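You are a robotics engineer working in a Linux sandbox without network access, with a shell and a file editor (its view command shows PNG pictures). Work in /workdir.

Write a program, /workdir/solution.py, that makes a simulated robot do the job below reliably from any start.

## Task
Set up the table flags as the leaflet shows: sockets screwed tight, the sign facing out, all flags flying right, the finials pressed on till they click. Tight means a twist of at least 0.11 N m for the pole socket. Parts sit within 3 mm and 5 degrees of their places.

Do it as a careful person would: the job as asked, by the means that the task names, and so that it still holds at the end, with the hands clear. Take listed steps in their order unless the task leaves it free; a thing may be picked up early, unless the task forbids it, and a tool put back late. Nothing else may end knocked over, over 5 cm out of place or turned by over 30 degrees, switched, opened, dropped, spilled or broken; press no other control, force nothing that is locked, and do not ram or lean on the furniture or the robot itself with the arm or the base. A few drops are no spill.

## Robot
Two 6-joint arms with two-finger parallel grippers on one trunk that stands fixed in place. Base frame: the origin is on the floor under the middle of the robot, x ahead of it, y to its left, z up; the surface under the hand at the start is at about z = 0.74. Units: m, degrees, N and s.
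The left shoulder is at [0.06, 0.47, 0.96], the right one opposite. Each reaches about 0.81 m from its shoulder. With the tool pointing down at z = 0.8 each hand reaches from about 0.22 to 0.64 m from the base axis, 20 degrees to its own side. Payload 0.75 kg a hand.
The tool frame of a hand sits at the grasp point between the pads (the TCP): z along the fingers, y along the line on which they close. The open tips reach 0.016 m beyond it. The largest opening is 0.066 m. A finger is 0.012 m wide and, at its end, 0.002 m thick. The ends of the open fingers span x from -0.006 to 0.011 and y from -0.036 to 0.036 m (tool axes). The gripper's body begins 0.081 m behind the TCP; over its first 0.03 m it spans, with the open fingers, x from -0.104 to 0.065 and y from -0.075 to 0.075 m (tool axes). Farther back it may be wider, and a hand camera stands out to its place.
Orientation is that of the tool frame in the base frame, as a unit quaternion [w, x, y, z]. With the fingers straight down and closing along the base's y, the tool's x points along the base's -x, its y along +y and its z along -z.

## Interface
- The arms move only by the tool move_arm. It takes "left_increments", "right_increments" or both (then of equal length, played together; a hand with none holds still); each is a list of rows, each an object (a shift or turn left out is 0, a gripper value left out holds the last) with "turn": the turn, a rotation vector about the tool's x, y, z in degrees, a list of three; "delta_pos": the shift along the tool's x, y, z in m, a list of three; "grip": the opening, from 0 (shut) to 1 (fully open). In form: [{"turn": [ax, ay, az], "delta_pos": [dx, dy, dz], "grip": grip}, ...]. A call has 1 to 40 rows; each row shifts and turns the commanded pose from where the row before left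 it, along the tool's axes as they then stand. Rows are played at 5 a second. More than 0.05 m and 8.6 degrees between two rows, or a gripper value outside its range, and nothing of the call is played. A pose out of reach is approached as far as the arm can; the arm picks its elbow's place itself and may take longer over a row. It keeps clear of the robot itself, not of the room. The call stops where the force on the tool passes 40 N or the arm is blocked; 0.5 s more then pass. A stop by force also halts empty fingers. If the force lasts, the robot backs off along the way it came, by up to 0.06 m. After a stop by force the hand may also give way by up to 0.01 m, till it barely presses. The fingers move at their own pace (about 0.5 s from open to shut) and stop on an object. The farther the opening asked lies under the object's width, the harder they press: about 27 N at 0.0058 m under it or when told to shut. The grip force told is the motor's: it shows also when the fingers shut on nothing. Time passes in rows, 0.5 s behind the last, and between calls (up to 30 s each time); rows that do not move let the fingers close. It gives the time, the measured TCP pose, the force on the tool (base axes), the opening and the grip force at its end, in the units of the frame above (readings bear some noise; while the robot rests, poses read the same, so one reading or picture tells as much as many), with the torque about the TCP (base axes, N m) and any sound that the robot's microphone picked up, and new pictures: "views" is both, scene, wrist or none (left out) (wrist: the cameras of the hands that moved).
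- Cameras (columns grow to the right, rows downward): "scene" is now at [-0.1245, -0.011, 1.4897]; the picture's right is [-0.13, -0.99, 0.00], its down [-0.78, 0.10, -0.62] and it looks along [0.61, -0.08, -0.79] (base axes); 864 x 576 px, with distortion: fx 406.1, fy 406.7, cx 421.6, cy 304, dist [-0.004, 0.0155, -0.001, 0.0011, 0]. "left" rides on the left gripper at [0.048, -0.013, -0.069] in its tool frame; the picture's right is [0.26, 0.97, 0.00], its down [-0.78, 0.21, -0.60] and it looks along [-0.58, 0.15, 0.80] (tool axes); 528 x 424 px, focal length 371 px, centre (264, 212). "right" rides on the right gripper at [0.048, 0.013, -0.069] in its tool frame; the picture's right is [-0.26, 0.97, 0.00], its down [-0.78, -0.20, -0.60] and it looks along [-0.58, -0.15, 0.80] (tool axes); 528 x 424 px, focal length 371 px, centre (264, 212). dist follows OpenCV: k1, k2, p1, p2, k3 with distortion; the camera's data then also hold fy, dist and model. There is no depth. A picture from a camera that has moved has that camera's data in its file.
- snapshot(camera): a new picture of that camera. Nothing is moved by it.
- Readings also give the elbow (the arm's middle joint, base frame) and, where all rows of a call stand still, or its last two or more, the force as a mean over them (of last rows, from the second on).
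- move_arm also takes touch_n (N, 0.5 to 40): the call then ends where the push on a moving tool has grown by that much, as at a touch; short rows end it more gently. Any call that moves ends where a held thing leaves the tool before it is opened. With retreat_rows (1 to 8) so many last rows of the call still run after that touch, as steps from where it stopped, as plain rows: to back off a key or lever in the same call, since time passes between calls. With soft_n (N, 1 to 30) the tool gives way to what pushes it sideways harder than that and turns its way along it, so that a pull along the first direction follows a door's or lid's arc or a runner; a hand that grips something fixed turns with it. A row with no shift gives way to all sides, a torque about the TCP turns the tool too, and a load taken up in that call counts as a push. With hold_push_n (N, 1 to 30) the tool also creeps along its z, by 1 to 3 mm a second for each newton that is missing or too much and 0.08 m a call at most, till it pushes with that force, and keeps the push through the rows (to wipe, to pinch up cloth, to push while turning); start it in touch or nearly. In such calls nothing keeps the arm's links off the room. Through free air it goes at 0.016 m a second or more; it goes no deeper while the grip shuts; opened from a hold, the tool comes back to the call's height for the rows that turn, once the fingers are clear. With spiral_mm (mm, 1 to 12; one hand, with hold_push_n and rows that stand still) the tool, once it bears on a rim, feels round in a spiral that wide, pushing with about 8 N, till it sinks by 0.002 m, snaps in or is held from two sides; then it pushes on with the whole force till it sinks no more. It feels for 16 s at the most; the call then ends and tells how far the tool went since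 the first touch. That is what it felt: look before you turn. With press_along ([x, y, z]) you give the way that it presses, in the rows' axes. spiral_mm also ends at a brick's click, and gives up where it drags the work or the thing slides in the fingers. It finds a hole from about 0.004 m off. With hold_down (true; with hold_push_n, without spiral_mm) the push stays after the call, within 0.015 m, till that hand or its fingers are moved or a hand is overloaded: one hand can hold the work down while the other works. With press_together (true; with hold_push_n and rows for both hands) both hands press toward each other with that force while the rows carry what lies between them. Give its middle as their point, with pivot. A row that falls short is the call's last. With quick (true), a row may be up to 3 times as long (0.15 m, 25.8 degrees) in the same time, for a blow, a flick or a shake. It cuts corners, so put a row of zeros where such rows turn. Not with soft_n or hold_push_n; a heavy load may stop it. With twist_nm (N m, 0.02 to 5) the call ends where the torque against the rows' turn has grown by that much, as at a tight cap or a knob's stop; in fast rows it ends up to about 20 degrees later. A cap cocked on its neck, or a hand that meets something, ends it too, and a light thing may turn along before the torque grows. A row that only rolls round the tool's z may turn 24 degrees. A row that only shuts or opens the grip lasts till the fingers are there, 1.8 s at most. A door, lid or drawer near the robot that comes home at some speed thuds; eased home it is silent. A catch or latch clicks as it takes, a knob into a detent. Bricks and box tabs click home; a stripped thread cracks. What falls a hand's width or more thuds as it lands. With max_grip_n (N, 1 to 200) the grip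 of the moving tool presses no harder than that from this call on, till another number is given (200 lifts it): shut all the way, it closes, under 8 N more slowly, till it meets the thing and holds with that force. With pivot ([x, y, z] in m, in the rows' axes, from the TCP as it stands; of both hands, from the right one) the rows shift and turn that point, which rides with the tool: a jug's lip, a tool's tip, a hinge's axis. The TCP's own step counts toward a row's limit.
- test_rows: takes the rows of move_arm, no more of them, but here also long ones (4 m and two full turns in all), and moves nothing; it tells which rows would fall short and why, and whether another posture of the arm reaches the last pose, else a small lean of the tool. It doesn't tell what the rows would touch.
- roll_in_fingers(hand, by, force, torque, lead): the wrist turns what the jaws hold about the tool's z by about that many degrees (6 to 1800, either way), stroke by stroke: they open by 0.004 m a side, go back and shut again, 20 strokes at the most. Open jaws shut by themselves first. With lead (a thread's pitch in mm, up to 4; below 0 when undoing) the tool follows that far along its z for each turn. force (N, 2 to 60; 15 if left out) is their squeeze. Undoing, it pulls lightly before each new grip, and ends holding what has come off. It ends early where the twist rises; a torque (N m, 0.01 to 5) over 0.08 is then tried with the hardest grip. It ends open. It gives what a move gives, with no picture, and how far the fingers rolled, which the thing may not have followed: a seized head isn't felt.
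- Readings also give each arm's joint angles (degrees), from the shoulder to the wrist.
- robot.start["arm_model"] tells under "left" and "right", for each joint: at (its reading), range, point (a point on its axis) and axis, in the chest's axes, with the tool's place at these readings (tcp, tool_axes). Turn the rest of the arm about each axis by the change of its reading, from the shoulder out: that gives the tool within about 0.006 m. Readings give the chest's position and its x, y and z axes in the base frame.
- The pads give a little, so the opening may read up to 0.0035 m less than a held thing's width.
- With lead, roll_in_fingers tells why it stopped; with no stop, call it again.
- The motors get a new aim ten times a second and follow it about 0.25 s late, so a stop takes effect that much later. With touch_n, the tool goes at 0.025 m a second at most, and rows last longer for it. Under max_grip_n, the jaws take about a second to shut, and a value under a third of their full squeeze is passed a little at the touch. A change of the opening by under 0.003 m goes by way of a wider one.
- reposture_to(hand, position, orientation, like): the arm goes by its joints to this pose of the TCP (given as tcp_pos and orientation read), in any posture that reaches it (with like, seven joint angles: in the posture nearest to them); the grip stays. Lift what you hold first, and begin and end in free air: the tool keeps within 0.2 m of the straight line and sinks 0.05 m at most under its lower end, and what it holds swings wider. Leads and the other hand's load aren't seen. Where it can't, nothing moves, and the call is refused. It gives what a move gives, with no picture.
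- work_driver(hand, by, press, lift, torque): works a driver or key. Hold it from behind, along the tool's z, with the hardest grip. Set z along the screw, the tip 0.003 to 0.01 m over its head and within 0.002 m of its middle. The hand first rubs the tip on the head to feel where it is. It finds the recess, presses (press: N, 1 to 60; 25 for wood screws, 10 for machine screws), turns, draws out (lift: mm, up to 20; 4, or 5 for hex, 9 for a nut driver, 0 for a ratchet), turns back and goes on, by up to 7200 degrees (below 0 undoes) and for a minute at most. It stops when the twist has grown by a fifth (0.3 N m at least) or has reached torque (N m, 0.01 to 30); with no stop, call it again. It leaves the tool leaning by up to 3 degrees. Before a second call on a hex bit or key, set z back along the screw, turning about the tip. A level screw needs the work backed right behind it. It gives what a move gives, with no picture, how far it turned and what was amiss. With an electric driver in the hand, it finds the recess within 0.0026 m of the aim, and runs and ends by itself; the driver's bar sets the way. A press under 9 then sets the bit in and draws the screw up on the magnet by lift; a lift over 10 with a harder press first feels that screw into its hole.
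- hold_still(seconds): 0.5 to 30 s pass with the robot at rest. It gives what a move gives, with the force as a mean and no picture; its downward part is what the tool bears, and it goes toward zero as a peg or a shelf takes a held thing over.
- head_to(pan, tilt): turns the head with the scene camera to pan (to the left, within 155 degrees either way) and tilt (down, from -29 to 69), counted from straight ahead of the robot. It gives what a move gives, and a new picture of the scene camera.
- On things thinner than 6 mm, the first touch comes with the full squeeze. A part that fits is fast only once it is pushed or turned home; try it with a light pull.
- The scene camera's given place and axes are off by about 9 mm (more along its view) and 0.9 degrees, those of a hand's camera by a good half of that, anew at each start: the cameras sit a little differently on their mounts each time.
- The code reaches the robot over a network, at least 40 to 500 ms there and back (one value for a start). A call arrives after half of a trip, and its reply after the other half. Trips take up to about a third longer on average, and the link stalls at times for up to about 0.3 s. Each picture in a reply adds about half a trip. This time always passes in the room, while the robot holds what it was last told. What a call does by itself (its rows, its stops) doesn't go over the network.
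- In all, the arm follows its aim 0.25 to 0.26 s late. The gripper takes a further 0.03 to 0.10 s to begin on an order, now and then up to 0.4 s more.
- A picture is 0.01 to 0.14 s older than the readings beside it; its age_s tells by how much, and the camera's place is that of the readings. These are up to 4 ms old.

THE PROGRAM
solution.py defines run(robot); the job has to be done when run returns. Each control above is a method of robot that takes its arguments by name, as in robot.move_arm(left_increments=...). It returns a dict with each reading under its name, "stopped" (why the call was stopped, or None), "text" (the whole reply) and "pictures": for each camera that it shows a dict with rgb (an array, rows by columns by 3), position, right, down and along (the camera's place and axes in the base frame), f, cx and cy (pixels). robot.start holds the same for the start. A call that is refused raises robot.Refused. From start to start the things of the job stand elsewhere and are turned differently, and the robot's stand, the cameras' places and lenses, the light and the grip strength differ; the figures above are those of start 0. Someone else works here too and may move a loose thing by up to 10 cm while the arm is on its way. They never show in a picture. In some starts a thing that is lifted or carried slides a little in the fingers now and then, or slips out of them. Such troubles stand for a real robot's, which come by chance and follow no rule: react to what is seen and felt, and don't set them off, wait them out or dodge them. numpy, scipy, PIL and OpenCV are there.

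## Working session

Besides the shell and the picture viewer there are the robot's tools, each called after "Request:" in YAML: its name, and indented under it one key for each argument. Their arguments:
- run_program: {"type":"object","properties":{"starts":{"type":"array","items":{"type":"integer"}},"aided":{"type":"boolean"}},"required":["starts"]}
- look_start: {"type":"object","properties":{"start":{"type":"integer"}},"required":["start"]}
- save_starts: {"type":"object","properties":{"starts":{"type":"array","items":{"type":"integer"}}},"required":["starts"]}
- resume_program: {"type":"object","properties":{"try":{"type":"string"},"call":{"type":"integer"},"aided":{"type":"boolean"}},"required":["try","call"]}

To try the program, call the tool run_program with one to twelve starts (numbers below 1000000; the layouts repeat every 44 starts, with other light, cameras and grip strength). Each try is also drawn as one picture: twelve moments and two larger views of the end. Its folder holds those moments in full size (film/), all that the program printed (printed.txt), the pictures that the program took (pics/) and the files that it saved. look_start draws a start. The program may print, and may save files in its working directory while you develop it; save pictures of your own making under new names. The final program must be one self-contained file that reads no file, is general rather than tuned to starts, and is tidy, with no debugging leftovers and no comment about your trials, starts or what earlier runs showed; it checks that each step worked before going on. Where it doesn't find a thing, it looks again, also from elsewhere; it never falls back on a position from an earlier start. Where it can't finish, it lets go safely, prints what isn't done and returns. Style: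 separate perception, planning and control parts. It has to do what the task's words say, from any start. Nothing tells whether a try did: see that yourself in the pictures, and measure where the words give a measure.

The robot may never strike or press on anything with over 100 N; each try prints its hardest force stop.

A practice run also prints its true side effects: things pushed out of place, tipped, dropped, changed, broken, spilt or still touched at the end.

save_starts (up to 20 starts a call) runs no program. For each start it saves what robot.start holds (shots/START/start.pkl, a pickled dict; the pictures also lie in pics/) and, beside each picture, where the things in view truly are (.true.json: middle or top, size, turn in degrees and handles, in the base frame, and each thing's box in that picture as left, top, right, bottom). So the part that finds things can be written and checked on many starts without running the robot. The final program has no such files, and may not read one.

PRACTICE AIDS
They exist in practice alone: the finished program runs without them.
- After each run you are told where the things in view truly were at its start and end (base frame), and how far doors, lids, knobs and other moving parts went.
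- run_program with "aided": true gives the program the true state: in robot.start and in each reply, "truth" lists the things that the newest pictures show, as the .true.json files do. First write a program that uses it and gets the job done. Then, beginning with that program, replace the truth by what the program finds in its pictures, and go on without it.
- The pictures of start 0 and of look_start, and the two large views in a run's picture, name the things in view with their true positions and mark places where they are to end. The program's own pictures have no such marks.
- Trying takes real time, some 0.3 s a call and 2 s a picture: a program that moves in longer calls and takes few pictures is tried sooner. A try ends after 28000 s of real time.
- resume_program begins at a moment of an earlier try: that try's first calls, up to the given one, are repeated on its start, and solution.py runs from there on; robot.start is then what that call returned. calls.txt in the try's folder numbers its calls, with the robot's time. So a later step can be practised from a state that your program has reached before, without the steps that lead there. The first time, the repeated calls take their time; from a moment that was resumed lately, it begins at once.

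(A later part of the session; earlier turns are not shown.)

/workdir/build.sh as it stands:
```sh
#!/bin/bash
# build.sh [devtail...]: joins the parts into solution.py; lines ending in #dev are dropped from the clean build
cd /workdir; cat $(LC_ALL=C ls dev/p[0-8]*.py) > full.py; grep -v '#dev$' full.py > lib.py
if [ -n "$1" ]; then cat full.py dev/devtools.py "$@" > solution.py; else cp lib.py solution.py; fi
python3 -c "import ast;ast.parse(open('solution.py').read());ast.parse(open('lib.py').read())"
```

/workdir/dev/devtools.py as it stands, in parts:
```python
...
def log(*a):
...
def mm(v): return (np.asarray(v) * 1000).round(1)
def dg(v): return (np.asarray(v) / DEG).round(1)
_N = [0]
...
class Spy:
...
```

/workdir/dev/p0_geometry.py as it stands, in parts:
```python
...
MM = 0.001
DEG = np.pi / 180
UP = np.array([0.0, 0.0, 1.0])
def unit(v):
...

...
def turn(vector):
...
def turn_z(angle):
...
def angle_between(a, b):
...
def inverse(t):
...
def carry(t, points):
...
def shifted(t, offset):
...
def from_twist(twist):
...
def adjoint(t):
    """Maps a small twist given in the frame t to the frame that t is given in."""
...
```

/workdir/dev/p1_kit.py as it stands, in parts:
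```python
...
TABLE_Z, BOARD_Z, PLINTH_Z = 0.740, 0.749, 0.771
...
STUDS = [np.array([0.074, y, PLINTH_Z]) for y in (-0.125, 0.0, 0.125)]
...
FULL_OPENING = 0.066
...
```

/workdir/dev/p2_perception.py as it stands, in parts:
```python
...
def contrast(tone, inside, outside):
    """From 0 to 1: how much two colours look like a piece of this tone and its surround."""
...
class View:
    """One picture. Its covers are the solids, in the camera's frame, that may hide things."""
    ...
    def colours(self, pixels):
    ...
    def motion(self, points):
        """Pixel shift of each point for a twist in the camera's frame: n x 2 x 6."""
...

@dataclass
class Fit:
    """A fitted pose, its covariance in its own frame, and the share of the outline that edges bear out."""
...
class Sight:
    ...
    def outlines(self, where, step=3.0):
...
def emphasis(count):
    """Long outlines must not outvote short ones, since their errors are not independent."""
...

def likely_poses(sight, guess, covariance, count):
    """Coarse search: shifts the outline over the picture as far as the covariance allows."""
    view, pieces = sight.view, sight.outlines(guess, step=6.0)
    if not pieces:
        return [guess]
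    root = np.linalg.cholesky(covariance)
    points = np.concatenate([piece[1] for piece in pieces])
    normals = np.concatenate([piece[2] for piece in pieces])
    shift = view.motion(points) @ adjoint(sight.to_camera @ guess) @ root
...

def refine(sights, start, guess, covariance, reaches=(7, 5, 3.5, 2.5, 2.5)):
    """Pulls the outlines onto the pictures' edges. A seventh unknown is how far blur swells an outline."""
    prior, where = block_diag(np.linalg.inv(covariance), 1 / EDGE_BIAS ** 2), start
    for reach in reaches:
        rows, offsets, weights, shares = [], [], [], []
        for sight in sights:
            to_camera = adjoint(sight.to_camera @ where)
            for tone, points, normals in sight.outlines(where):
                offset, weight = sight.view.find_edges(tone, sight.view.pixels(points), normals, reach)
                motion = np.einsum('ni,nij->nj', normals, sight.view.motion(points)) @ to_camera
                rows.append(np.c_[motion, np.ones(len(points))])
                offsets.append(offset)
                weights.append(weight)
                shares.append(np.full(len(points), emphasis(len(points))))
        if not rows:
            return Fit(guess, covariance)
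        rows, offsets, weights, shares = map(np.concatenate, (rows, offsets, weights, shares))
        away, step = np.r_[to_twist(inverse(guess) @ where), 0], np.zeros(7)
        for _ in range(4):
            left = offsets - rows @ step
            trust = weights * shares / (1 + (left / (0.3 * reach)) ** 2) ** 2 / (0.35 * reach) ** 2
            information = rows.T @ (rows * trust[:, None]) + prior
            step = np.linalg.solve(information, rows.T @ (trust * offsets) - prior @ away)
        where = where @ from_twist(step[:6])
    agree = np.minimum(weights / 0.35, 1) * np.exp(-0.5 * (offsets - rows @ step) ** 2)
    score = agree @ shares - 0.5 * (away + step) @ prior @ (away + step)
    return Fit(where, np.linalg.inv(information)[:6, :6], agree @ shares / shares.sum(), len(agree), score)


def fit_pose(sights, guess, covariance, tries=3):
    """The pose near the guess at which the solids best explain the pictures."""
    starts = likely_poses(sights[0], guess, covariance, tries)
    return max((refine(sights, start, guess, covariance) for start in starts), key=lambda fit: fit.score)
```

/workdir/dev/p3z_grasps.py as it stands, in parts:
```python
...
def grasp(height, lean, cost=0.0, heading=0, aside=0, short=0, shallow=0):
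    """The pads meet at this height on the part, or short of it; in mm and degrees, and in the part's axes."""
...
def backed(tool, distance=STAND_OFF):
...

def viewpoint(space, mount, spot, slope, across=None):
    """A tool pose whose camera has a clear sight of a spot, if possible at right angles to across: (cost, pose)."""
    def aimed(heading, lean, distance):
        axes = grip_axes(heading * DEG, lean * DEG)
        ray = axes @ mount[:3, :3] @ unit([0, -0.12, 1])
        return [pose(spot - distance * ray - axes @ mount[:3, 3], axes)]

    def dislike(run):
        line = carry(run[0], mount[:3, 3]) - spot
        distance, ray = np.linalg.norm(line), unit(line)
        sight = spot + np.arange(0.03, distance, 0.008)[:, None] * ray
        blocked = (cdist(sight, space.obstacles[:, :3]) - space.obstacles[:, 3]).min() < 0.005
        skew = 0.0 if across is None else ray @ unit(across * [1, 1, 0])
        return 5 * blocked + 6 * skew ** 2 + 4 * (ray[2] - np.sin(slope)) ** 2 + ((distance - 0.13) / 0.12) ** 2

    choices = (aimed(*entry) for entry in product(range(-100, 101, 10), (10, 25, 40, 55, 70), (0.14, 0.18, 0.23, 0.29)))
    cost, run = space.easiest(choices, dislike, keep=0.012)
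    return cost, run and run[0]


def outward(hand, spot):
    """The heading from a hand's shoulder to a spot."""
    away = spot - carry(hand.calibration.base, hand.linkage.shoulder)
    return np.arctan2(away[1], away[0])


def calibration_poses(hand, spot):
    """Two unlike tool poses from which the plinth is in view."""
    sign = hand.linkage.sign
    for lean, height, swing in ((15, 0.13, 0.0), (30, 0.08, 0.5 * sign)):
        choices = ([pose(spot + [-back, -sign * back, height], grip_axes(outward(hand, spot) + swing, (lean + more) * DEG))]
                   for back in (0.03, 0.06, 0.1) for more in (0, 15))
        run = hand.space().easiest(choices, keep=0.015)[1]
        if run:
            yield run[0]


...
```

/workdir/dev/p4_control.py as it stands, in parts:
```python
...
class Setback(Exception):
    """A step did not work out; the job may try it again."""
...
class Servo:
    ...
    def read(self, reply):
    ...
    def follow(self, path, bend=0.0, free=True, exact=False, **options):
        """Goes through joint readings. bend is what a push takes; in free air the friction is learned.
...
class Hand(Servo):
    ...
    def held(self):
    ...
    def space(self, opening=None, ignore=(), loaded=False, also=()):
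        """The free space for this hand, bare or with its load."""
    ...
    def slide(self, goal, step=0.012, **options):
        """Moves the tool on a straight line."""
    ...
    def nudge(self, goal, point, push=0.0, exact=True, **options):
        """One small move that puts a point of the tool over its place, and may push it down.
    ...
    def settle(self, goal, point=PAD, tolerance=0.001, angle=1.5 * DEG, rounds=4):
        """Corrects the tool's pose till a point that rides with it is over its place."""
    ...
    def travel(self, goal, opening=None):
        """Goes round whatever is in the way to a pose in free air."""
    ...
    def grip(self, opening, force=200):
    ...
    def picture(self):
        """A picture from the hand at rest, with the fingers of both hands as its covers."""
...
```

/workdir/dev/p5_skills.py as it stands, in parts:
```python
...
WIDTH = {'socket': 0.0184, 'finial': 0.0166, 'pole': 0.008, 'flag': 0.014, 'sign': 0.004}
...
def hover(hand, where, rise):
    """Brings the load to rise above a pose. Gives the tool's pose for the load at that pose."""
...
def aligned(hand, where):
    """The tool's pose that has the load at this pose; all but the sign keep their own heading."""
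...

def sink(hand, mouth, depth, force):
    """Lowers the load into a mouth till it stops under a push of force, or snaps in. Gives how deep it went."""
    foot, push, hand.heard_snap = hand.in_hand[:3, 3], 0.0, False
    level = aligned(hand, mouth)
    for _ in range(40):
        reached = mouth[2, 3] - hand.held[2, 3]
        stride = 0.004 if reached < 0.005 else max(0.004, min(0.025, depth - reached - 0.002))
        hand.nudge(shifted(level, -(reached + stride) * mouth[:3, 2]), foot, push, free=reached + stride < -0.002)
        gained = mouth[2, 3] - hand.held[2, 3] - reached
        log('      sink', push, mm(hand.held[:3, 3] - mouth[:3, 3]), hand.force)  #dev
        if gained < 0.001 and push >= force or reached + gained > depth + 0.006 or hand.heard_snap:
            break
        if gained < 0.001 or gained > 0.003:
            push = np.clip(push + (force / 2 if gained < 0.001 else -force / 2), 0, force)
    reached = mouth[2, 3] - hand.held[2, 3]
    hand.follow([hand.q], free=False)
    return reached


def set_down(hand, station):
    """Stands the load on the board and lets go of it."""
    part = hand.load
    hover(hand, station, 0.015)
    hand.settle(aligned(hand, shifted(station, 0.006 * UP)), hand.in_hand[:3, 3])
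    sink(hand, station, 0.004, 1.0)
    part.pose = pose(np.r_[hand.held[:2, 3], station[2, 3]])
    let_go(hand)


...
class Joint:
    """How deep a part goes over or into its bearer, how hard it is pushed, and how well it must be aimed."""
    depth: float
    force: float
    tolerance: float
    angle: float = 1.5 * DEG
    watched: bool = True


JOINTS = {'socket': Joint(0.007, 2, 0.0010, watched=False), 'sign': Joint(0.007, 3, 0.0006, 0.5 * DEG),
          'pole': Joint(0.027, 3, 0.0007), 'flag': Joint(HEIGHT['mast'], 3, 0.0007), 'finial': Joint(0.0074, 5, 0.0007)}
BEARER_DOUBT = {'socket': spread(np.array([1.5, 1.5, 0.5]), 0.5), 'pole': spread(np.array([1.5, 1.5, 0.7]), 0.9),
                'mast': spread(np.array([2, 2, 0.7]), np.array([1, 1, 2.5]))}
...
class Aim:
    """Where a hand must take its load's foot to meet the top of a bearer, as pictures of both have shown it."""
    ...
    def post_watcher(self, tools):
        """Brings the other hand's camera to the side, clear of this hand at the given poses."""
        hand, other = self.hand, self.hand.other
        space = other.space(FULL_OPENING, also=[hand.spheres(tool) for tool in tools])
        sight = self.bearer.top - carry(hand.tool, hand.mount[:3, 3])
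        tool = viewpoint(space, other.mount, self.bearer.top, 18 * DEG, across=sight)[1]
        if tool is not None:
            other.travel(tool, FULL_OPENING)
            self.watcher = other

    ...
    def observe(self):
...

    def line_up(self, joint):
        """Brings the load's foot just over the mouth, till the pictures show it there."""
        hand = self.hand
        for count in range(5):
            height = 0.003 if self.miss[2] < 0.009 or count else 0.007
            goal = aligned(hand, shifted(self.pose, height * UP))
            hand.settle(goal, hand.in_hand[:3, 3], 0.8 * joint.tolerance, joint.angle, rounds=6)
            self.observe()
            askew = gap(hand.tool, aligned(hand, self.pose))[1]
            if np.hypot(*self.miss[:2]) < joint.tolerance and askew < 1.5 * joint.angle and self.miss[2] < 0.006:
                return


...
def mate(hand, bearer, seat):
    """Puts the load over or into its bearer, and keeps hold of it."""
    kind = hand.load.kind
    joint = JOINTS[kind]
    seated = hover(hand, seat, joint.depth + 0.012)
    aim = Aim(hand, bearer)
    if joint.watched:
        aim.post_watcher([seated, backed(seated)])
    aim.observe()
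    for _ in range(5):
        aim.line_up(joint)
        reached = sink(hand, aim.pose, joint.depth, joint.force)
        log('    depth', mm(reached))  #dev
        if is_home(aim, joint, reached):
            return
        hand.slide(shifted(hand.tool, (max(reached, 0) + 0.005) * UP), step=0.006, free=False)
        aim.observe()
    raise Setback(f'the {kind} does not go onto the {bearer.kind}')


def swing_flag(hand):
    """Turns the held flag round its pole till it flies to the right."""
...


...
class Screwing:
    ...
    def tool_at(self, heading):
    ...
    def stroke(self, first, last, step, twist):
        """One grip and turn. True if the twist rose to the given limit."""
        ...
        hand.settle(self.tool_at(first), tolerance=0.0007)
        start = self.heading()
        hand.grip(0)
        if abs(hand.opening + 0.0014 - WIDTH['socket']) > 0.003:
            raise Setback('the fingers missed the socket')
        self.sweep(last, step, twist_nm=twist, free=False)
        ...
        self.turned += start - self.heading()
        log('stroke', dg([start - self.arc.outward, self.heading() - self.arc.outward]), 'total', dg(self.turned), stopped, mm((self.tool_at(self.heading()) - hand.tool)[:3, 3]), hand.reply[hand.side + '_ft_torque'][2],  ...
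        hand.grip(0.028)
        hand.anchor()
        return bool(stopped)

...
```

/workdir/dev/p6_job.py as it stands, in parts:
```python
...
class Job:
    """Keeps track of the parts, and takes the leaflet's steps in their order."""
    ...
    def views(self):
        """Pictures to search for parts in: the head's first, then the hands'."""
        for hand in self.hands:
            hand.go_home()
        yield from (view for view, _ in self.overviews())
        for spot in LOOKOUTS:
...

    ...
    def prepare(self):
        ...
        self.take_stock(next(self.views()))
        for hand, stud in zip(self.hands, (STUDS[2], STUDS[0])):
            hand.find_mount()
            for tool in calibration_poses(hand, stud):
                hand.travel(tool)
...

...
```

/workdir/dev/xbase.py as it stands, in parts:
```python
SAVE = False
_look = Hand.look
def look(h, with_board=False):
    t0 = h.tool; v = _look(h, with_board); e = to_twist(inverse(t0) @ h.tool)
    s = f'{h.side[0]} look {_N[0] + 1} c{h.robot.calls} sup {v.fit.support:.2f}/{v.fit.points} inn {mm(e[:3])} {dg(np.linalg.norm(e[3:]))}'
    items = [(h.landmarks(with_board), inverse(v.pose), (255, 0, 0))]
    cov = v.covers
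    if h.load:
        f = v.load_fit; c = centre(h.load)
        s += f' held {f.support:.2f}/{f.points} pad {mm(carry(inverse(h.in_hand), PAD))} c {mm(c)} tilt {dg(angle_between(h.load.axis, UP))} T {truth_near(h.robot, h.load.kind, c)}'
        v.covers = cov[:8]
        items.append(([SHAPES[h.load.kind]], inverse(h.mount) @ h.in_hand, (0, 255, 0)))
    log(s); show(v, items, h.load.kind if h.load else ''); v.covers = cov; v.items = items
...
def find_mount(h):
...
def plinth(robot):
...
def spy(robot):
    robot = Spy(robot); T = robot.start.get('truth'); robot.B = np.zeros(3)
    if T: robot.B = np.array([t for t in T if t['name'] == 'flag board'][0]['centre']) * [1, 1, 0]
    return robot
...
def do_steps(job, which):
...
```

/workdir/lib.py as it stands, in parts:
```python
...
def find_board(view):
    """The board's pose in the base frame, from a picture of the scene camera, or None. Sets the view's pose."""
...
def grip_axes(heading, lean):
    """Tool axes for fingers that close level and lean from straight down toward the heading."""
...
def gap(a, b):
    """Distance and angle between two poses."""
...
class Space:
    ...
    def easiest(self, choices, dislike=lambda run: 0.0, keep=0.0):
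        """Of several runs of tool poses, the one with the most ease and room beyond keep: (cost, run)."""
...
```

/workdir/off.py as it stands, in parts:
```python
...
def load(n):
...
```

View /workdir/v/a.png

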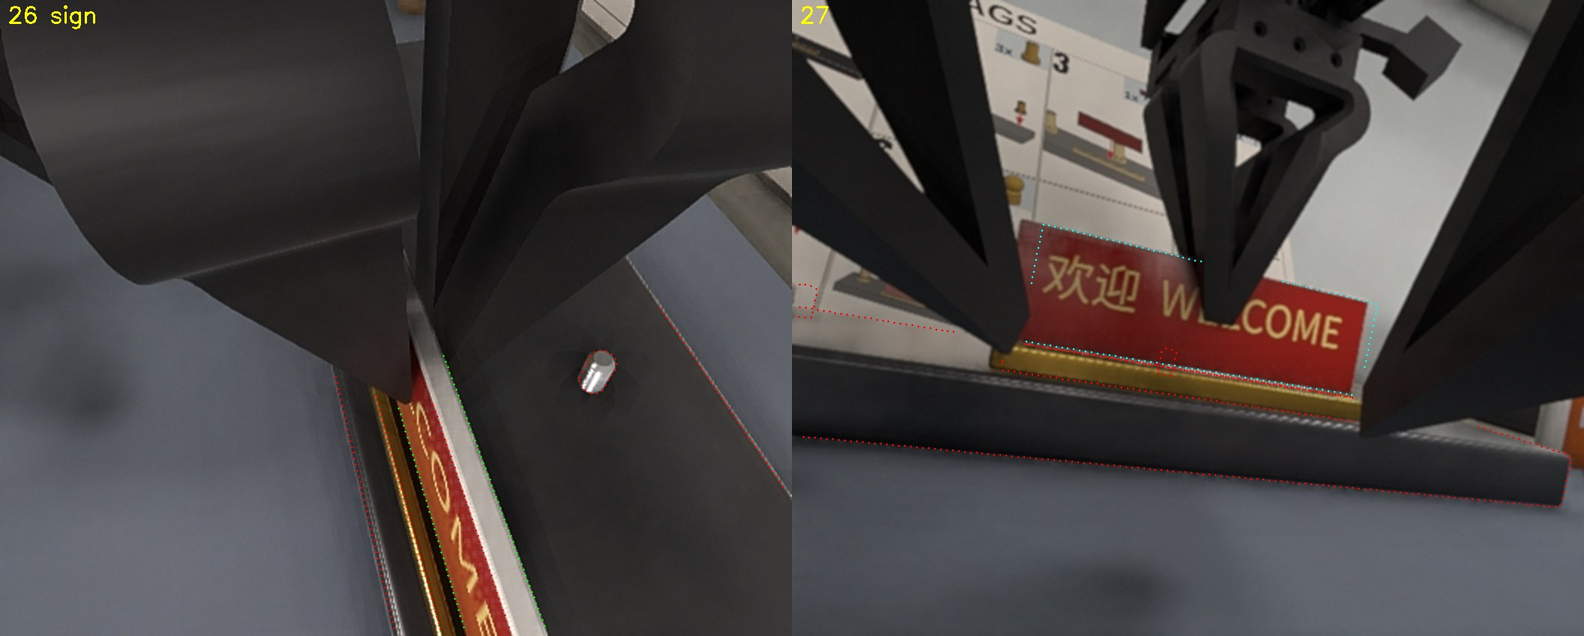

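```bash
cd /workdir
cat > sub.py <<'E'
def sub(f,a,b,n=1):
    f='/workdir/dev/'+f; s=open(f).read(); assert a in s,(f,a); open(f,'w').write(s.replace(a,b,n))
def cut(f,a,b,new):
    f='/workdir/dev/'+f; s=open(f).read(); i=s.index(a); j=s.index(b,i) if b else len(s); open(f,'w').write(s[:i]+new+s[j:])
E
python3 - <<'E'
from sub import *
p='p2_perception.py'
cut(p,'def likely_poses(','def refine(','''class Shifts:
    """Rates small changes of a pose quickly, by shifting its outline over the picture.

    A change is counted in standard deviations along modes, from the one that shows least to the one that shows most.
    """

    def __init__(self, sight, where, covariance, step):
        self.view, self.where, self.pieces = sight.view, where, sight.outlines(where, step)
        self.step, self.modes, self.across = step, np.linalg.cholesky(covariance), np.zeros((1, 6))
        if self.pieces:
            points, normals = (np.concatenate([piece[k] for piece in self.pieces]) for k in (1, 2))
            shift = self.view.motion(points) @ adjoint(sight.to_camera @ where) @ self.modes
            across = np.einsum('ni,nij->nj', normals, shift)
            axes = np.linalg.eigh(across.T @ across)[1]
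            self.shift, self.across, self.modes = shift @ axes, across @ axes, self.modes @ axes

    def rate(self, trials, width):
        score, first = np.zeros(len(trials)), 0
        for tone, part, outward in self.pieces:
            pick = np.unique(np.linspace(0, len(part) - 1, int(240 / self.step)).astype(int))
            moved = self.view.pixels(part[pick]) + np.einsum('nij,kj->kni', self.shift[first + pick], trials)
            inside, outside = (self.view.colours(moved + side * width * outward[pick]) for side in (-1, 1))
            count = len(part) * self.step / 3
            score += contrast(tone, inside, outside).mean(1) * count * emphasis(count)
            first += len(part)
        return score

    def pose(self, trial):
        return self.where @ from_twist(self.modes @ trial)


def likely_poses(sight, guess, covariance, count):
    """Coarse search: shifts the outline over the picture as far as the covariance allows."""
    shifts = Shifts(sight, guess, covariance, step=6.0)
    size = np.sqrt(np.mean(shifts.across ** 2, axis=0))
    axes = [np.linspace(-3, 3, 2 * min(int(s * 1.2), most) + 1) if s > 0.85 and most else [0.0]
            for s, most in zip(size, (0, 0, 1, 3, 14, 16))]
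    trials = np.array(list(product(*axes)))
    trials = trials[np.linalg.norm(trials, axis=1) < 3.6]
    score, found = shifts.rate(trials, 2.5) - 0.6 * (trials ** 2).sum(1), []
    while len(found) < count and np.isfinite(score).any():
        best = trials[score.argmax()]
        found.append(shifts.pose(best))
        score[(((trials - best) * size) ** 2).sum(1) < 25] = -np.inf
    return found


def other_poses(sight, where, covariance):
    """Where else the outline fits well, along each mode; a few short edges are easily matched wrongly."""
    shifts, found = Shifts(sight, where, covariance, step=3.0), []
    for mode, size in zip(np.eye(6), np.percentile(np.abs(shifts.across), 97, axis=0)):
        pixels = np.arange(-25, 25.1, 0.7)
        pixels = pixels[(np.abs(pixels) < 4.5 * size) & (np.abs(pixels) > 1.8)]
        if len(pixels):
            trials = np.r_[0, pixels / size][:, None] * mode
            score = shifts.rate(trials, 1.5)
            peaks = [k for k in range(2, len(score) - 1) if score[k - 1] < score[k] >= score[k + 1]]
            found += [(score[k] / (score[0] + 1), shifts.pose(trials[k])) for k in peaks]
    return [where for share, where in sorted(found, key=lambda entry: -entry[0])[:4] if share > 0.75]


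''')
cut(p,'    starts = likely_poses(sights[0]',None,'''    def best(fits):
        return max(fits, key=lambda fit: fit.score)

    fit = best(refine(sights, start, guess, covariance) for start in likely_poses(sights[0], guess, covariance, tries))
    for _ in range(2):
        others = other_poses(sights[0], fit.pose, covariance)
        last, fit = fit, best([fit] + [refine(sights, start, guess, covariance, (3.5, 2.5, 2.5)) for start in others])
        if fit.score < last.score + 2:
            break
    return fit
''')
g='p3z_grasps.py'
cut(g,'def viewpoint(','def outward(','''def viewpoint(space, mount, spot, slope, width=0.0, across=None):
    """A tool pose whose camera has a clear sight of a spot and so much round it: (cost, pose).

    The camera looks down at about the given slope and, if it can, at right angles to across.
    """
    def aimed(heading, lean, distance):
        axes = grip_axes(heading * DEG, lean * DEG)
        ray = axes @ mount[:3, :3] @ unit([0, -0.28 if width else -0.12, 1])
        return [pose(spot - distance * ray - axes @ mount[:3, 3], axes)]

    def dislike(run):
        line = carry(run[0], mount[:3, 3]) - spot
        distance, ray = np.linalg.norm(line), unit(line)
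        sight = spot + np.arange(0.03, distance, 0.008)[:, None] * ray
        blocked = (cdist(sight, space.obstacles[:, :3]) - space.obstacles[:, 3]).min() < 0.005
        skew = 0.0 if across is None else ray @ unit(across * [1, 1, 0])
        return (5 * blocked + 6 * skew ** 2 + 6 * (np.arcsin(ray[2]) - slope) ** 2
                + ((distance - 0.13 - 0.45 * width) / 0.12) ** 2)

    choices = (aimed(*entry) for entry in product(range(-100, 101, 10), range(-20, 71, 15), (0.14, 0.18, 0.23, 0.29)))
    cost, run = space.easiest(choices, dislike, keep=0.012)
    return cost, run and run[0]


''')
cut(g,'def calibration_poses(','@dataclass\nclass Arc','''def calibration_poses(hand):
    """Unlike tool poses from which the plinth is in full view, the farthest first."""
    sign = hand.linkage.sign
    for aside, slope, width, heading in ((0.02, 50, 0.35, 10), (0.06, 70, 0.2, 50), (0.04, 40, 0.15, 25)):
        spot, across = np.array([0.06, -sign * aside, PLINTH_Z]), turn_z(sign * heading * DEG)[:, 1]
        tool = viewpoint(hand.space(FULL_OPENING), hand.mount, spot, slope * DEG, width, across)[1]
        if tool is not None:
            yield tool


''')
j='p6_job.py'
sub(j,'''        for hand, stud in zip(self.hands, (STUDS[2], STUDS[0])):
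            hand.find_mount()
            for tool in calibration_poses(hand, stud):''','''        for hand in self.hands:
            hand.find_mount()
            for tool in calibration_poses(hand):''')
k='p5_skills.py'
sub(k,"    watched: bool = True\n","")
sub(k,"Joint(0.007, 2, 0.0010, watched=False)","Joint(0.007, 2, 0.0010)")
sub(k,'''        tool = viewpoint(space, other.mount, self.bearer.top, 18 * DEG, across=sight)[1]
''','''        slope, width = (18 * DEG, 0.0) if self.bearer.kind in BEARER_DOUBT else (32 * DEG, 0.15)
        tool = viewpoint(space, other.mount, self.bearer.top, slope, width, across=sight)[1]
''')
cut(k,'def sink(','def set_down(','''def sink(hand, mouth, depth, force):
    """Lowers the load into a mouth till it stops under a push of force, or snaps in. Gives how deep it went."""
    foot, push, hand.heard_snap = hand.in_hand[:3, 3], 0.0, False
    level = aligned(hand, mouth)
    for _ in range(40):
        reached = mouth[2, 3] - hand.held[2, 3]
        stride = 0.002 if push else np.clip(depth - reached - 0.002, 0.003, 0.025 if reached > 0.005 else 0.003)
        hand.nudge(shifted(level, -(reached + stride) * UP), foot, push, free=reached + stride < -0.002)
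        gained = mouth[2, 3] - hand.held[2, 3] - reached
        log('      sink', push, mm(hand.held[:3, 3] - mouth[:3, 3]), hand.force)  #dev
        if gained < 0.0008 and push >= force or reached + gained > depth + 0.005 or hand.heard_snap:
            break
        if gained < 0.0008 or gained > 0.002:
            push = np.clip(push + (force / 2 if gained < 0.0008 else -force / 2), 0, force)
    reached = mouth[2, 3] - hand.held[2, 3]
    hand.follow([hand.q], free=False)
    return reached


''')
sub(k,"shifted(level, -(reached + stride) * UP), foot","shifted(level, -(reached + stride) * mouth[:3, 2]), foot")
cut(k,'    def line_up(self','def swing_flag(','''    def line_up(self, joint, offset):
        """Brings the load just over a pose that is given from the mouth, till the pictures show it there."""
        hand = self.hand
        for count in range(5):
            height = 0.003 if count or hand.held[2, 3] < (self.pose @ offset)[2, 3] + 0.009 else 0.007
            goal = aligned(hand, shifted(self.pose @ offset, height * UP))
            hand.settle(goal, hand.in_hand[:3, 3], 0.8 * joint.tolerance, joint.angle, rounds=6)
            self.observe()
            goal = aligned(hand, self.pose @ offset)
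            miss = (hand.held - self.pose @ offset)[:3, 3]
            if np.hypot(*miss[:2]) < joint.tolerance and gap(hand.tool, goal)[1] < 1.5 * joint.angle and miss[2] < 0.006:
                return


def withdraw(hand, height):
    hand.slide(shifted(hand.tool, height * UP), step=0.006, free=False)


def plug(aim, joint, offset):
    """One try to put a round part on, aimed a little aside. True if it went all the way."""
    hand = aim.hand
    aim.line_up(joint, pose(offset))
    reached = sink(hand, aim.pose @ pose(offset), joint.depth, joint.force)
    log('    depth', mm(reached))  #dev
    if hand.heard_snap if hand.load.kind == 'finial' else reached > 0.9 * joint.depth - 0.0022:
        return True
    withdraw(hand, max(reached, 0) + 0.004)
    return False


SIGN_TILT, SIGN_INSET, SIGN_DIP = 4 * DEG, 0.004, 0.0045
SIGN_PROBES = (0, -0.7, 0.7, -1.4, 1.4, 0, -2.1, 2.1)


def tilted_sign(end, tilt, corner):
    """The sign's pose from the slot's mouth, with the lower corner of one end so far from its place."""
    pivot = np.array([0, end * 0.06, 0])
    return pose(pivot + corner, turn([-end * tilt, 0, 0])) @ pose(-pivot)


def slot_in(aim, joint, offset):
    """One try to put the sign in: a corner first, then along to the slot's end, then level. True if it is in."""
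    hand = aim.hand
    end = np.sign(hand.tool[1, 0] - hand.tool[1, 2] * 0.5)
    corner = carry(hand.in_hand, [0, end * 0.06, 0])

    def over(aside, inset, height, tilt=SIGN_TILT):
        return aligned(hand, aim.pose @ tilted_sign(end, tilt, [aside, -end * inset, height]))

    def dip():
        return aim.pose[2, 3] - carry(hand.tool, corner)[2]

    aim.line_up(joint, tilted_sign(end, SIGN_TILT, [0, -end * SIGN_INSET, 0]))
    corner = carry(hand.in_hand, [0, end * 0.06, 0])
    for aside in np.array(SIGN_PROBES) * MM + offset[0] / 3:
        hand.settle(over(aside, SIGN_INSET, 0.0025), corner, 0.0004, joint.angle, rounds=3)
        for depth in (0.0005, 0.003, SIGN_DIP):
            hand.nudge(over(aside, SIGN_INSET, -depth), corner, free=False, exact=depth < 0.001)
        aim.observe()
        corner = carry(hand.in_hand, [0, end * 0.06, 0])
        log('    probe', mm(aside), 'dip', mm(dip()), mm(carry(hand.tool, corner) - aim.pose[:3, 3]), plinth(hand.robot))  #dev
        if dip() > 0.002:
            break
        withdraw(hand, 0.003)
    else:
        return False
    aside = carry(inverse(aim.pose) @ hand.tool, corner)[0]
    for inset, height, tilt in ((-0.0015, -SIGN_DIP, 1), (-0.002, -0.006, 0.6), (-0.002, -0.007, 0.3), (-0.001, -0.0075, 0)):
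        hand.nudge(over(aside, inset, height, tilt * SIGN_TILT), corner, free=False, exact=False)
        log('      level', mm(aim.miss[:3]), dg(aim.miss[3:]))  #dev
    sink(hand, aim.pose @ pose([aside, end * 0.001, 0]), joint.depth, joint.force)
    aim.observe()
    if abs(aim.miss[0]) < 0.0035 and aim.miss[2] + 0.06 * abs(aim.miss[3]) < -0.003:
        return True
    withdraw(hand, 0.012)
    return False


SEARCH_OFFSETS = np.array([(0, 0, 0), (0, 0, 0), (-1, 0.6, 0), (1, 0.6, 0), (0, -1.2, 0)]) * MM


def mate(hand, bearer, seat):
    """Puts the load over or into its bearer, and keeps hold of it."""
    kind = hand.load.kind
    joint = JOINTS[kind]
    seated = hover(hand, seat, joint.rise)
    aim = Aim(hand, bearer)
    aim.post_watcher([seated, backed(seated)])
    for offset in SEARCH_OFFSETS:
        aim.observe()
        if (slot_in if kind == 'sign' else plug)(aim, joint, offset):
            return
    raise Setback(f'the {kind} does not go onto the {bearer.kind}')


''')
sub(k,"    angle: float = 1.5 * DEG\n","    angle: float = 1.5 * DEG\n\n    @property\n    def rise(self):\n        return self.depth + 0.014\n")
sub(j,"seat, joint.depth + 0.012)","seat, joint.rise)")
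sub(k,"Joint(0.007, 3, 0.0006, 0.5 * DEG)","Joint(0.007, 3, 0.0010, 0.6 * DEG)")
sub(k,"        start = self.heading()\n        hand.grip(0)\n        if abs(hand.opening + 0.0014 - WIDTH['socket']) > 0.003:",
"        start = self.heading()\n        e0 = mm((self.tool_at(start) - hand.tool)[:3, 3])  #dev\n        hand.grip(0)\n        if not 0.014 < hand.opening < 0.030:")
sub(k,"dg(self.turned), stopped, mm(","dg(self.turned), twist, bool(stopped), mm(hand.opening), e0, mm(")
sub(k,"        hand.grip(0.028)\n","        hand.grip(hand.opening + 0.011)\n")
x='xbase.py'
sub(x,"SAVE = False\n","""SAVE = False
RECORD = False
_fit_pose = fit_pose
def fit_pose(sights, guess, covariance, tries=3):
    f = _fit_pose(sights, guess, covariance, tries)
    if RECORD and sights[0].view.size[0] < 600 and len(sights) == 1 and tries > 2:
        v = sights[0].view; flat = lambda s: (s.points, s.tone)
        _FITS.append(dict(call=_SPY[0].calls, focal=v.focal, centre=v.centre, covers=[flat(c) for c in v.covers], groups=[[flat(s) for s in g] for g in sights[0].groups], to_camera=sights[0].to_camera, guess=guess, cov=covariance, pose=f.pose, support=f.support, n=_N[0], truth=getattr(_SPY[0], 'truth', None), B=_SPY[0].B))
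        pickle.dump(_FITS.pop(), _FITF); _FITF.flush()
    return f
_FITS = []; _FITF = open('fits.pkl', 'wb'); _SPY = [None]
""")
sub(x,"robot = Spy(robot); T =","robot = _SPY[0] = Spy(robot); T =")
sub(x,"    robot = Spy(robot)\n    class U","    robot = _SPY[0] = Spy(robot)\n    class U")
E
cat > dev/x10.py <<'E'
PEEK = True; RECORD = True
def run(robot):
    job = Job(spy(robot))
    do_steps(job, [0, 7, 1, 2])
    s = job.screwing.get(0)
    if not s: return
    arc = s.arc; h = arc.hand
    lean = angle_between(arc.hold.in_hand[:3, 2], -UP) / DEG
    m = np.clip(arc.outward, arc.low + 10 * DEG, arc.high - 10 * DEG)
    h.travel(backed(s.tool_at(m)), 0.040); h.look()
    arc.hold = grasp(7 + lean / 40, lean, shallow=5)
    h.slide(backed(s.tool_at(m), 0.015)); h.look(); h.slide(s.tool_at(m)); h.look()
    for tw in (0.13, 0.15, 0.15, 0.18, 0.18, 0.22, 0.22, 0.27, 0.33):
        s.stroke(m + 12 * DEG, m - 12 * DEG, 2 * DEG, tw)
    h.slide(backed(h.tool))
E
./build.sh dev/xbase.py dev/x10.py; cat > t.py <<'E'
from off import *
import time
for n in (8,16,14,5):
    r,B,parts,L,R,T=load(n)
    for h in (L,R):
        out=[]
        for t in calibration_poses(h):
            c=carry(t,h.mount[:3,3])-[.06,0,.771]; out.append('d%.2f s%.0f h%.0f'%(np.linalg.norm(c),np.arcsin(unit(c)[2])/DEG,np.arctan2(-c[1],-c[0])/DEG))
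        print(n,h.side,out)
    v=View(r.start['pictures']['scene']); t0=time.time(); b=find_board(v); print((b[:3,3]-B)*1000,time.time()-t0)
E
python3 t.py
```

```text
8 left ['d0.29 s44 h-18', 'd0.27 s37 h-62', 'd0.24 s41 h-34']
8 right ['d0.29 s44 h18', 'd0.26 s51 h56', 'd0.19 s40 h37']
[-1.213 -4.397  0.   ] 0.23240280151367188
16 left ['d0.30 s43 h-27', 'd0.27 s37 h-62', 'd0.25 s40 h-43']
16 right ['d0.29 s44 h18', 'd0.25 s62 h70', 'd0.24 s41 h34']
[ 8.567 14.286 -0.   ] 0.1980290412902832
14 left ['d0.24 s43 h-29', 'd0.26 s50 h-63', 'd0.19 s40 h-37']
14 right ['d0.29 s44 h18', 'd0.26 s50 h63', 'd0.19 s40 h37']
[ 6.354  0.135 -0.   ] 0.21205735206604004
5 left ['d0.29 s29 h-18', 'd0.26 s37 h-55', 'd0.25 s27 h-34']
5 right ['d0.29 s44 h18', 'd0.25 s62 h70', 'd0.19 s40 h37']
[ 4.817 12.231 -0.   ] 0.212996244430542
```

Request:
run_program:
  starts: [8,11,16,14,29,33]
  aided: true

```text
start 8: the program ran to its end; ended at 559 s after 340 calls; force stops 0; side effects: none; picture: runs/027_start8/film.png
truly, at the start (base frame, m): flag pole middle [0.638, 0.18, 0.839], turned -90.0 degrees; teal flag middle [0.488, -0.367, 0.784], turned -90.0 degrees; flag pole middle [0.638, 0.242, 0.839], turned -90.0 degrees; orange flag middle [0.638, -0.368, 0.784], turned -90.0 degrees; flag pole middle [0.638, 0.304, 0.839], turned -90.0 degrees; purple flag middle [0.563, -0.368, 0.784], turned -90.0 degrees; welcome sign middle [0.453, -0.13, 0.766], turned -90.0 degrees; pole socket middle [0.572, 0.159, 0.77], turned 84.0 degrees; ball finial middle [0.404, 0.183, 0.763], turned 113.0 degrees; pole socket middle [0.512, 0.234, 0.77], turned -36.0 degrees; ball finial middle [0.414, 0.267, 0.763], turned -156.0 degrees; pole socket middle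 [0.563, 0.285, 0.77], turned -105.0 degrees; ball finial middle [0.485, 0.373, 0.751], turned 17.0 degrees; flag board middle [0.538, -0.05, 0.759], turned -90.0 degrees; flag plinth middle [0.598, -0.05, 0.765], turned -90.0 degrees
truly, at the end (base frame, m): flag pole middle [0.638, 0.18, 0.839], turned -90.0 degrees; teal flag middle [0.488, -0.367, 0.784], turned -90.0 degrees; flag pole middle [0.638, 0.242, 0.839], turned -90.0 degrees; orange flag middle [0.638, -0.367, 0.784], turned -90.0 degrees; flag pole middle [0.638, 0.304, 0.839], turned -90.0 degrees; purple flag middle [0.563, -0.367, 0.784], turned -90.0 degrees; welcome sign middle [0.569, -0.05, 0.788], turned -90.0 degrees; pole socket middle [0.612, -0.176, 0.792], turned 21.0 degrees; ball finial middle [0.404, 0.183, 0.763], turned 113.0 degrees; pole socket middle [0.512, 0.234, 0.77], turned -36.0 degrees; ball finial middle [0.414, 0.267, 0.763], turned -156.0 degrees; pole socket middle [0.563, 0.285, 0.77], turned -105.0 degrees; ball finial middle [0.485, 0.373, 0.751], turned 17.0 degrees; flag plinth middle [0.598, -0.051, 0.765], turned -90.0 degrees; flag board middle [0.538, -0.05, 0.759], turned -90.0 degrees; flag leaflet middle [0.865, -0.041, 0.873], turned -79.0 degrees

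start 11: the program ran to its end; ended at 560 s after 364 calls; force stops 0; side effects: none; picture: runs/027_start11/film.png
truly, at the start (base frame, m): flag pole middle [0.538, 0.08, 0.839], turned -90.0 degrees; teal flag middle [0.388, -0.467, 0.784], turned -90.0 degrees; flag pole middle [0.538, 0.142, 0.839], turned -90.0 degrees; orange flag middle [0.538, -0.467, 0.784], turned -90.0 degrees; flag pole middle [0.538, 0.204, 0.839], turned -90.0 degrees; purple flag middle [0.463, -0.467, 0.784], turned -90.0 degrees; welcome sign middle [0.353, -0.23, 0.766], turned -90.0 degrees; pole socket middle [0.491, 0.113, 0.77], turned -32.0 degrees; ball finial middle [0.422, 0.064, 0.763], turned -79.0 degrees; pole socket middle [0.497, 0.168, 0.77], turned -126.0 degrees; ball finial middle [0.412, 0.128, 0.763], turned 92.0 degrees; pole socket middle [0.537, 0.256, 0.77], turned 94.0 degrees; ball finial middle [0.518, 0.325, 0.754], turned -179.0 degrees; flag board middle [0.438, -0.15, 0.759], turned -90.0 degrees; flag plinth middle [0.498, -0.15, 0.765], turned -90.0 degrees
truly, at the end (base frame, m): flag pole middle [0.538, 0.08, 0.839], turned -90.0 degrees; teal flag middle [0.388, -0.467, 0.784], turned -90.0 degrees; flag pole middle [0.538, 0.142, 0.839], turned -90.0 degrees; orange flag middle [0.538, -0.467, 0.784], turned -90.0 degrees; flag pole middle [0.538, 0.204, 0.839], turned -90.0 degrees; purple flag middle [0.463, -0.467, 0.784], turned -90.0 degrees; welcome sign middle [0.467, -0.151, 0.788], turned -90.0 degrees; pole socket middle [0.511, -0.276, 0.792], turned -124.0 degrees; ball finial middle [0.422, 0.064, 0.763], turned -79.0 degrees; pole socket middle [0.497, 0.168, 0.77], turned -126.0 degrees; ball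 finial middle [0.412, 0.128, 0.763], turned 92.0 degrees; pole socket middle [0.537, 0.256, 0.77], turned 94.0 degrees; ball finial middle [0.518, 0.325, 0.754], turned -179.0 degrees; flag plinth middle [0.498, -0.15, 0.765], turned -90.0 degrees; flag board middle [0.438, -0.15, 0.759], turned -90.0 degrees; flag leaflet middle [0.727, -0.103, 0.873], turned -86.0 degrees

start 16: the program ran to its end; ended at 579 s after 354 calls; force stops 0; side effects: none; picture: runs/027_start16/film.png
truly, at the start (base frame, m): flag pole middle [0.538, 0.08, 0.839], turned -90.0 degrees; teal flag middle [0.388, -0.467, 0.784], turned -90.0 degrees; flag pole middle [0.538, 0.142, 0.839], turned -90.0 degrees; orange flag middle [0.538, -0.468, 0.784], turned -90.0 degrees; flag pole middle [0.538, 0.204, 0.839], turned -90.0 degrees; purple flag middle [0.463, -0.467, 0.784], turned -90.0 degrees; welcome sign middle [0.353, -0.23, 0.766], turned -90.0 degrees; pole socket middle [0.436, 0.052, 0.77], turned -113.0 degrees; ball finial middle [0.295, 0.072, 0.763], turned -25.0 degrees; pole socket middle [0.471, 0.148, 0.77], turned 21.0 degrees; ball finial middle [0.297, 0.159, 0.763], turned 138.0 degrees; pole socket middle [0.455, 0.304, 0.752], turned -7.0 degrees; ball finial middle [0.369, 0.179, 0.763], turned 163.0 degrees; flag board middle [0.438, -0.15, 0.759], turned -90.0 degrees; flag plinth middle [0.498, -0.15, 0.765], turned -90.0 degrees
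truly, at the end (base frame, m): flag pole middle [0.538, 0.08, 0.839], turned -90.0 degrees; teal flag middle [0.388, -0.467, 0.784], turned -90.0 degrees; flag pole middle [0.538, 0.142, 0.839], turned -90.0 degrees; orange flag middle [0.538, -0.468, 0.784], turned -90.0 degrees; flag pole middle [0.538, 0.204, 0.839], turned -90.0 degrees; purple flag middle [0.463, -0.467, 0.784], turned -90.0 degrees; welcome sign middle [0.468, -0.15, 0.791], turned -91.0 degrees; pole socket middle [0.511, -0.275, 0.792], turned -173.0 degrees; ball finial middle [0.295, 0.072, 0.763], turned -25.0 degrees; pole socket middle [0.471, 0.148, 0.77], turned 21.0 degrees; ball finial middle [0.297, 0.159, 0.763], turned 138.0 degrees; pole socket middle [0.455, 0.304, 0.752], turned -7.0 degrees; ball finial middle [0.369, 0.179, 0.763], turned 163.0 degrees; flag plinth middle [0.497, -0.15, 0.765], turned -90.0 degrees; flag board middle [0.438, -0.15, 0.759], turned -90.0 degrees; flag leaflet middle [0.755, -0.227, 0.873], turned -90.0 degrees

start 14: the program ran to its end; ended at 568 s after 339 calls; force stops 0; side effects: none; picture: runs/027_start14/film.png
truly, at the start (base frame, m): flag pole middle [0.588, 0.23, 0.839], turned -90.0 degrees; teal flag middle [0.438, -0.317, 0.784], turned -90.0 degrees; flag pole middle [0.588, 0.292, 0.839], turned -90.0 degrees; orange flag middle [0.588, -0.317, 0.784], turned -90.0 degrees; flag pole middle [0.588, 0.354, 0.839], turned -90.0 degrees; purple flag middle [0.513, -0.317, 0.784], turned -90.0 degrees; welcome sign middle [0.403, -0.08, 0.766], turned -90.0 degrees; pole socket middle [0.536, 0.233, 0.77], turned -148.0 degrees; ball finial middle [0.421, 0.27, 0.763], turned -90.0 degrees;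 pole socket middle [0.554, 0.301, 0.77], turned -178.0 degrees; ball finial middle [0.357, 0.306, 0.763], turned -103.0 degrees; pole socket middle [0.541, 0.391, 0.77], turned 48.0 degrees; ball finial middle [0.367, 0.369, 0.763], turned -75.0 degrees; flag board middle [0.488, 0.0, 0.759], turned -90.0 degrees; flag plinth middle [0.548, 0.0, 0.765], turned -90.0 degrees
truly, at the end (base frame, m): flag pole middle [0.588, 0.23, 0.839], turned -90.0 degrees; teal flag middle [0.438, -0.317, 0.784], turned -90.0 degrees; flag pole middle [0.588, 0.292, 0.839], turned -90.0 degrees; orange flag middle [0.588, -0.317, 0.784], turned -90.0 degrees; flag pole middle [0.588, 0.354, 0.839], turned -90.0 degrees; purple flag middle [0.513, -0.317, 0.784], turned -90.0 degrees; welcome sign middle [0.518, -0.001, 0.788], turned -90.0 degrees; pole socket middle [0.561, -0.125, 0.792], turned 96.0 degrees; ball finial middle [0.421, 0.27, 0.763], turned -90.0 degrees; pole socket middle [0.554, 0.301, 0.77], turned -178.0 degrees; ball finial middle [0.357, 0.306, 0.763], turned -103.0 degrees; pole socket middle [0.541, 0.391, 0.77], turned 48.0 degrees; ball finial middle [0.367, 0.369, 0.763], turned -75.0 degrees; flag plinth middle [0.548, 0.0, 0.765], turned -90.0 degrees; flag board middle [0.488, 0.0, 0.759], turned -90.0 degrees; flag leaflet middle [0.797, 0.019, 0.873], turned -100.0 degrees

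start 29: the program ran to its end; ended at 641 s after 374 calls; force stops 0; side effects: none; picture: runs/027_start29/film.png
truly, at the start (base frame, m): flag pole middle [0.588, 0.23, 0.839], turned -90.0 degrees; teal flag middle [0.438, -0.317, 0.784], turned -90.0 degrees; flag pole middle [0.588, 0.292, 0.839], turned -90.0 degrees; orange flag middle [0.588, -0.318, 0.784], turned -90.0 degrees; flag pole middle [0.588, 0.354, 0.839], turned -90.0 degrees; purple flag middle [0.513, -0.318, 0.784], turned -90.0 degrees; welcome sign middle [0.403, -0.08, 0.766], turned -90.0 degrees; pole socket middle [0.498, 0.231, 0.77], turned -143.0 degrees; ball finial middle [0.432, 0.193, 0.763], turned -46.0 degrees; pole socket middle [0.546, 0.303, 0.77], turned 79.0 degrees; ball finial middle [0.362, 0.288, 0.763], turned -2.0 degrees; pole socket middle [0.451, 0.405, 0.77], turned -25.0 degrees; ball finial middle [0.392, 0.424, 0.748], turned -176.0 degrees; flag board middle [0.488, 0.0, 0.759], turned -90.0 degrees; flag plinth middle [0.548, 0.0, 0.765], turned -90.0 degrees
truly, at the end (base frame, m): flag pole middle [0.589, 0.23, 0.839], turned -90.0 degrees; teal flag middle [0.439, -0.317, 0.784], turned -90.0 degrees; flag pole middle [0.589, 0.292, 0.839], turned -90.0 degrees; orange flag middle [0.589, -0.317, 0.784], turned -90.0 degrees; flag pole middle [0.589, 0.354, 0.839], turned -90.0 degrees; purple flag middle [0.514, -0.317, 0.784], turned -90.0 degrees; welcome sign middle [0.518, -0.001, 0.788], turned -90.0 degrees; pole socket middle [0.561, -0.126, 0.792], turned -173.0 degrees; ball finial middle [0.433, 0.193, 0.763], turned -46.0 degrees; pole socket middle [0.547, 0.303, 0.77], turned 79.0 degrees; ball finial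 middle [0.363, 0.288, 0.763], turned -2.0 degrees; pole socket middle [0.452, 0.405, 0.77], turned -24.0 degrees; ball finial middle [0.392, 0.425, 0.748], turned -169.0 degrees; flag plinth middle [0.547, -0.001, 0.765], turned -90.0 degrees; flag board middle [0.489, 0.0, 0.759], turned -90.0 degrees; flag leaflet middle [0.81, 0.026, 0.873], turned -90.0 degrees

start 33: the program ran to its end; ended at 617 s after 330 calls; force stops 0; side effects: none; picture: runs/027_start33/film.png
truly, at the start (base frame, m): flag pole middle [0.588, 0.23, 0.839], turned -90.0 degrees; teal flag middle [0.438, -0.317, 0.784], turned -90.0 degrees; flag pole middle [0.588, 0.292, 0.839], turned -90.0 degrees; orange flag middle [0.588, -0.317, 0.784], turned -90.0 degrees; flag pole middle [0.588, 0.354, 0.839], turned -90.0 degrees; purple flag middle [0.513, -0.317, 0.784], turned -90.0 degrees; welcome sign middle [0.403, -0.08, 0.766], turned -90.0 degrees; pole socket middle [0.529, 0.188, 0.77], turned -1.0 degrees; ball finial middle [0.412, 0.255, 0.763], turned 147.0 degrees; pole socket middle [0.518, 0.276, 0.77], turned 31.0 degrees; ball finial middle [0.403, 0.292, 0.763], turned -90.0 degrees; pole socket middle [0.436, 0.333, 0.77], turned -45.0 degrees; ball finial middle [0.348, 0.314, 0.763], turned -58.0 degrees; flag board middle [0.488, 0.0, 0.759], turned -90.0 degrees; flag plinth middle [0.548, 0.0, 0.765], turned -90.0 degrees
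truly, at the end (base frame, m): flag pole middle [0.588, 0.23, 0.839], turned -90.0 degrees; teal flag middle [0.438, -0.317, 0.784], turned -90.0 degrees; flag pole middle [0.588, 0.292, 0.839], turned -90.0 degrees; orange flag middle [0.588, -0.317, 0.784], turned -90.0 degrees; flag pole middle [0.588, 0.354, 0.839], turned -90.0 degrees; purple flag middle [0.513, -0.317, 0.784], turned -90.0 degrees; welcome sign middle [0.518, -0.001, 0.788], turned -90.0 degrees; pole socket middle [0.561, -0.125, 0.792], turned -4.0 degrees; ball finial middle [0.412, 0.255, 0.763], turned 147.0 degrees; pole socket middle [0.518, 0.276, 0.77], turned 31.0 degrees; ball finial middle [0.403, 0.292, 0.763], turned -90.0 degrees; pole socket middle [0.436, 0.333, 0.77], turned -45.0 degrees; ball finial middle [0.348, 0.314, 0.763], turned -58.0 degrees; flag plinth middle [0.548, 0.0, 0.765], turned -90.0 degrees; flag board middle [0.488, 0.0, 0.759], turned -90.0 degrees; flag leaflet middle [0.79, -0.026, 0.873], turned -85.0 degrees
```

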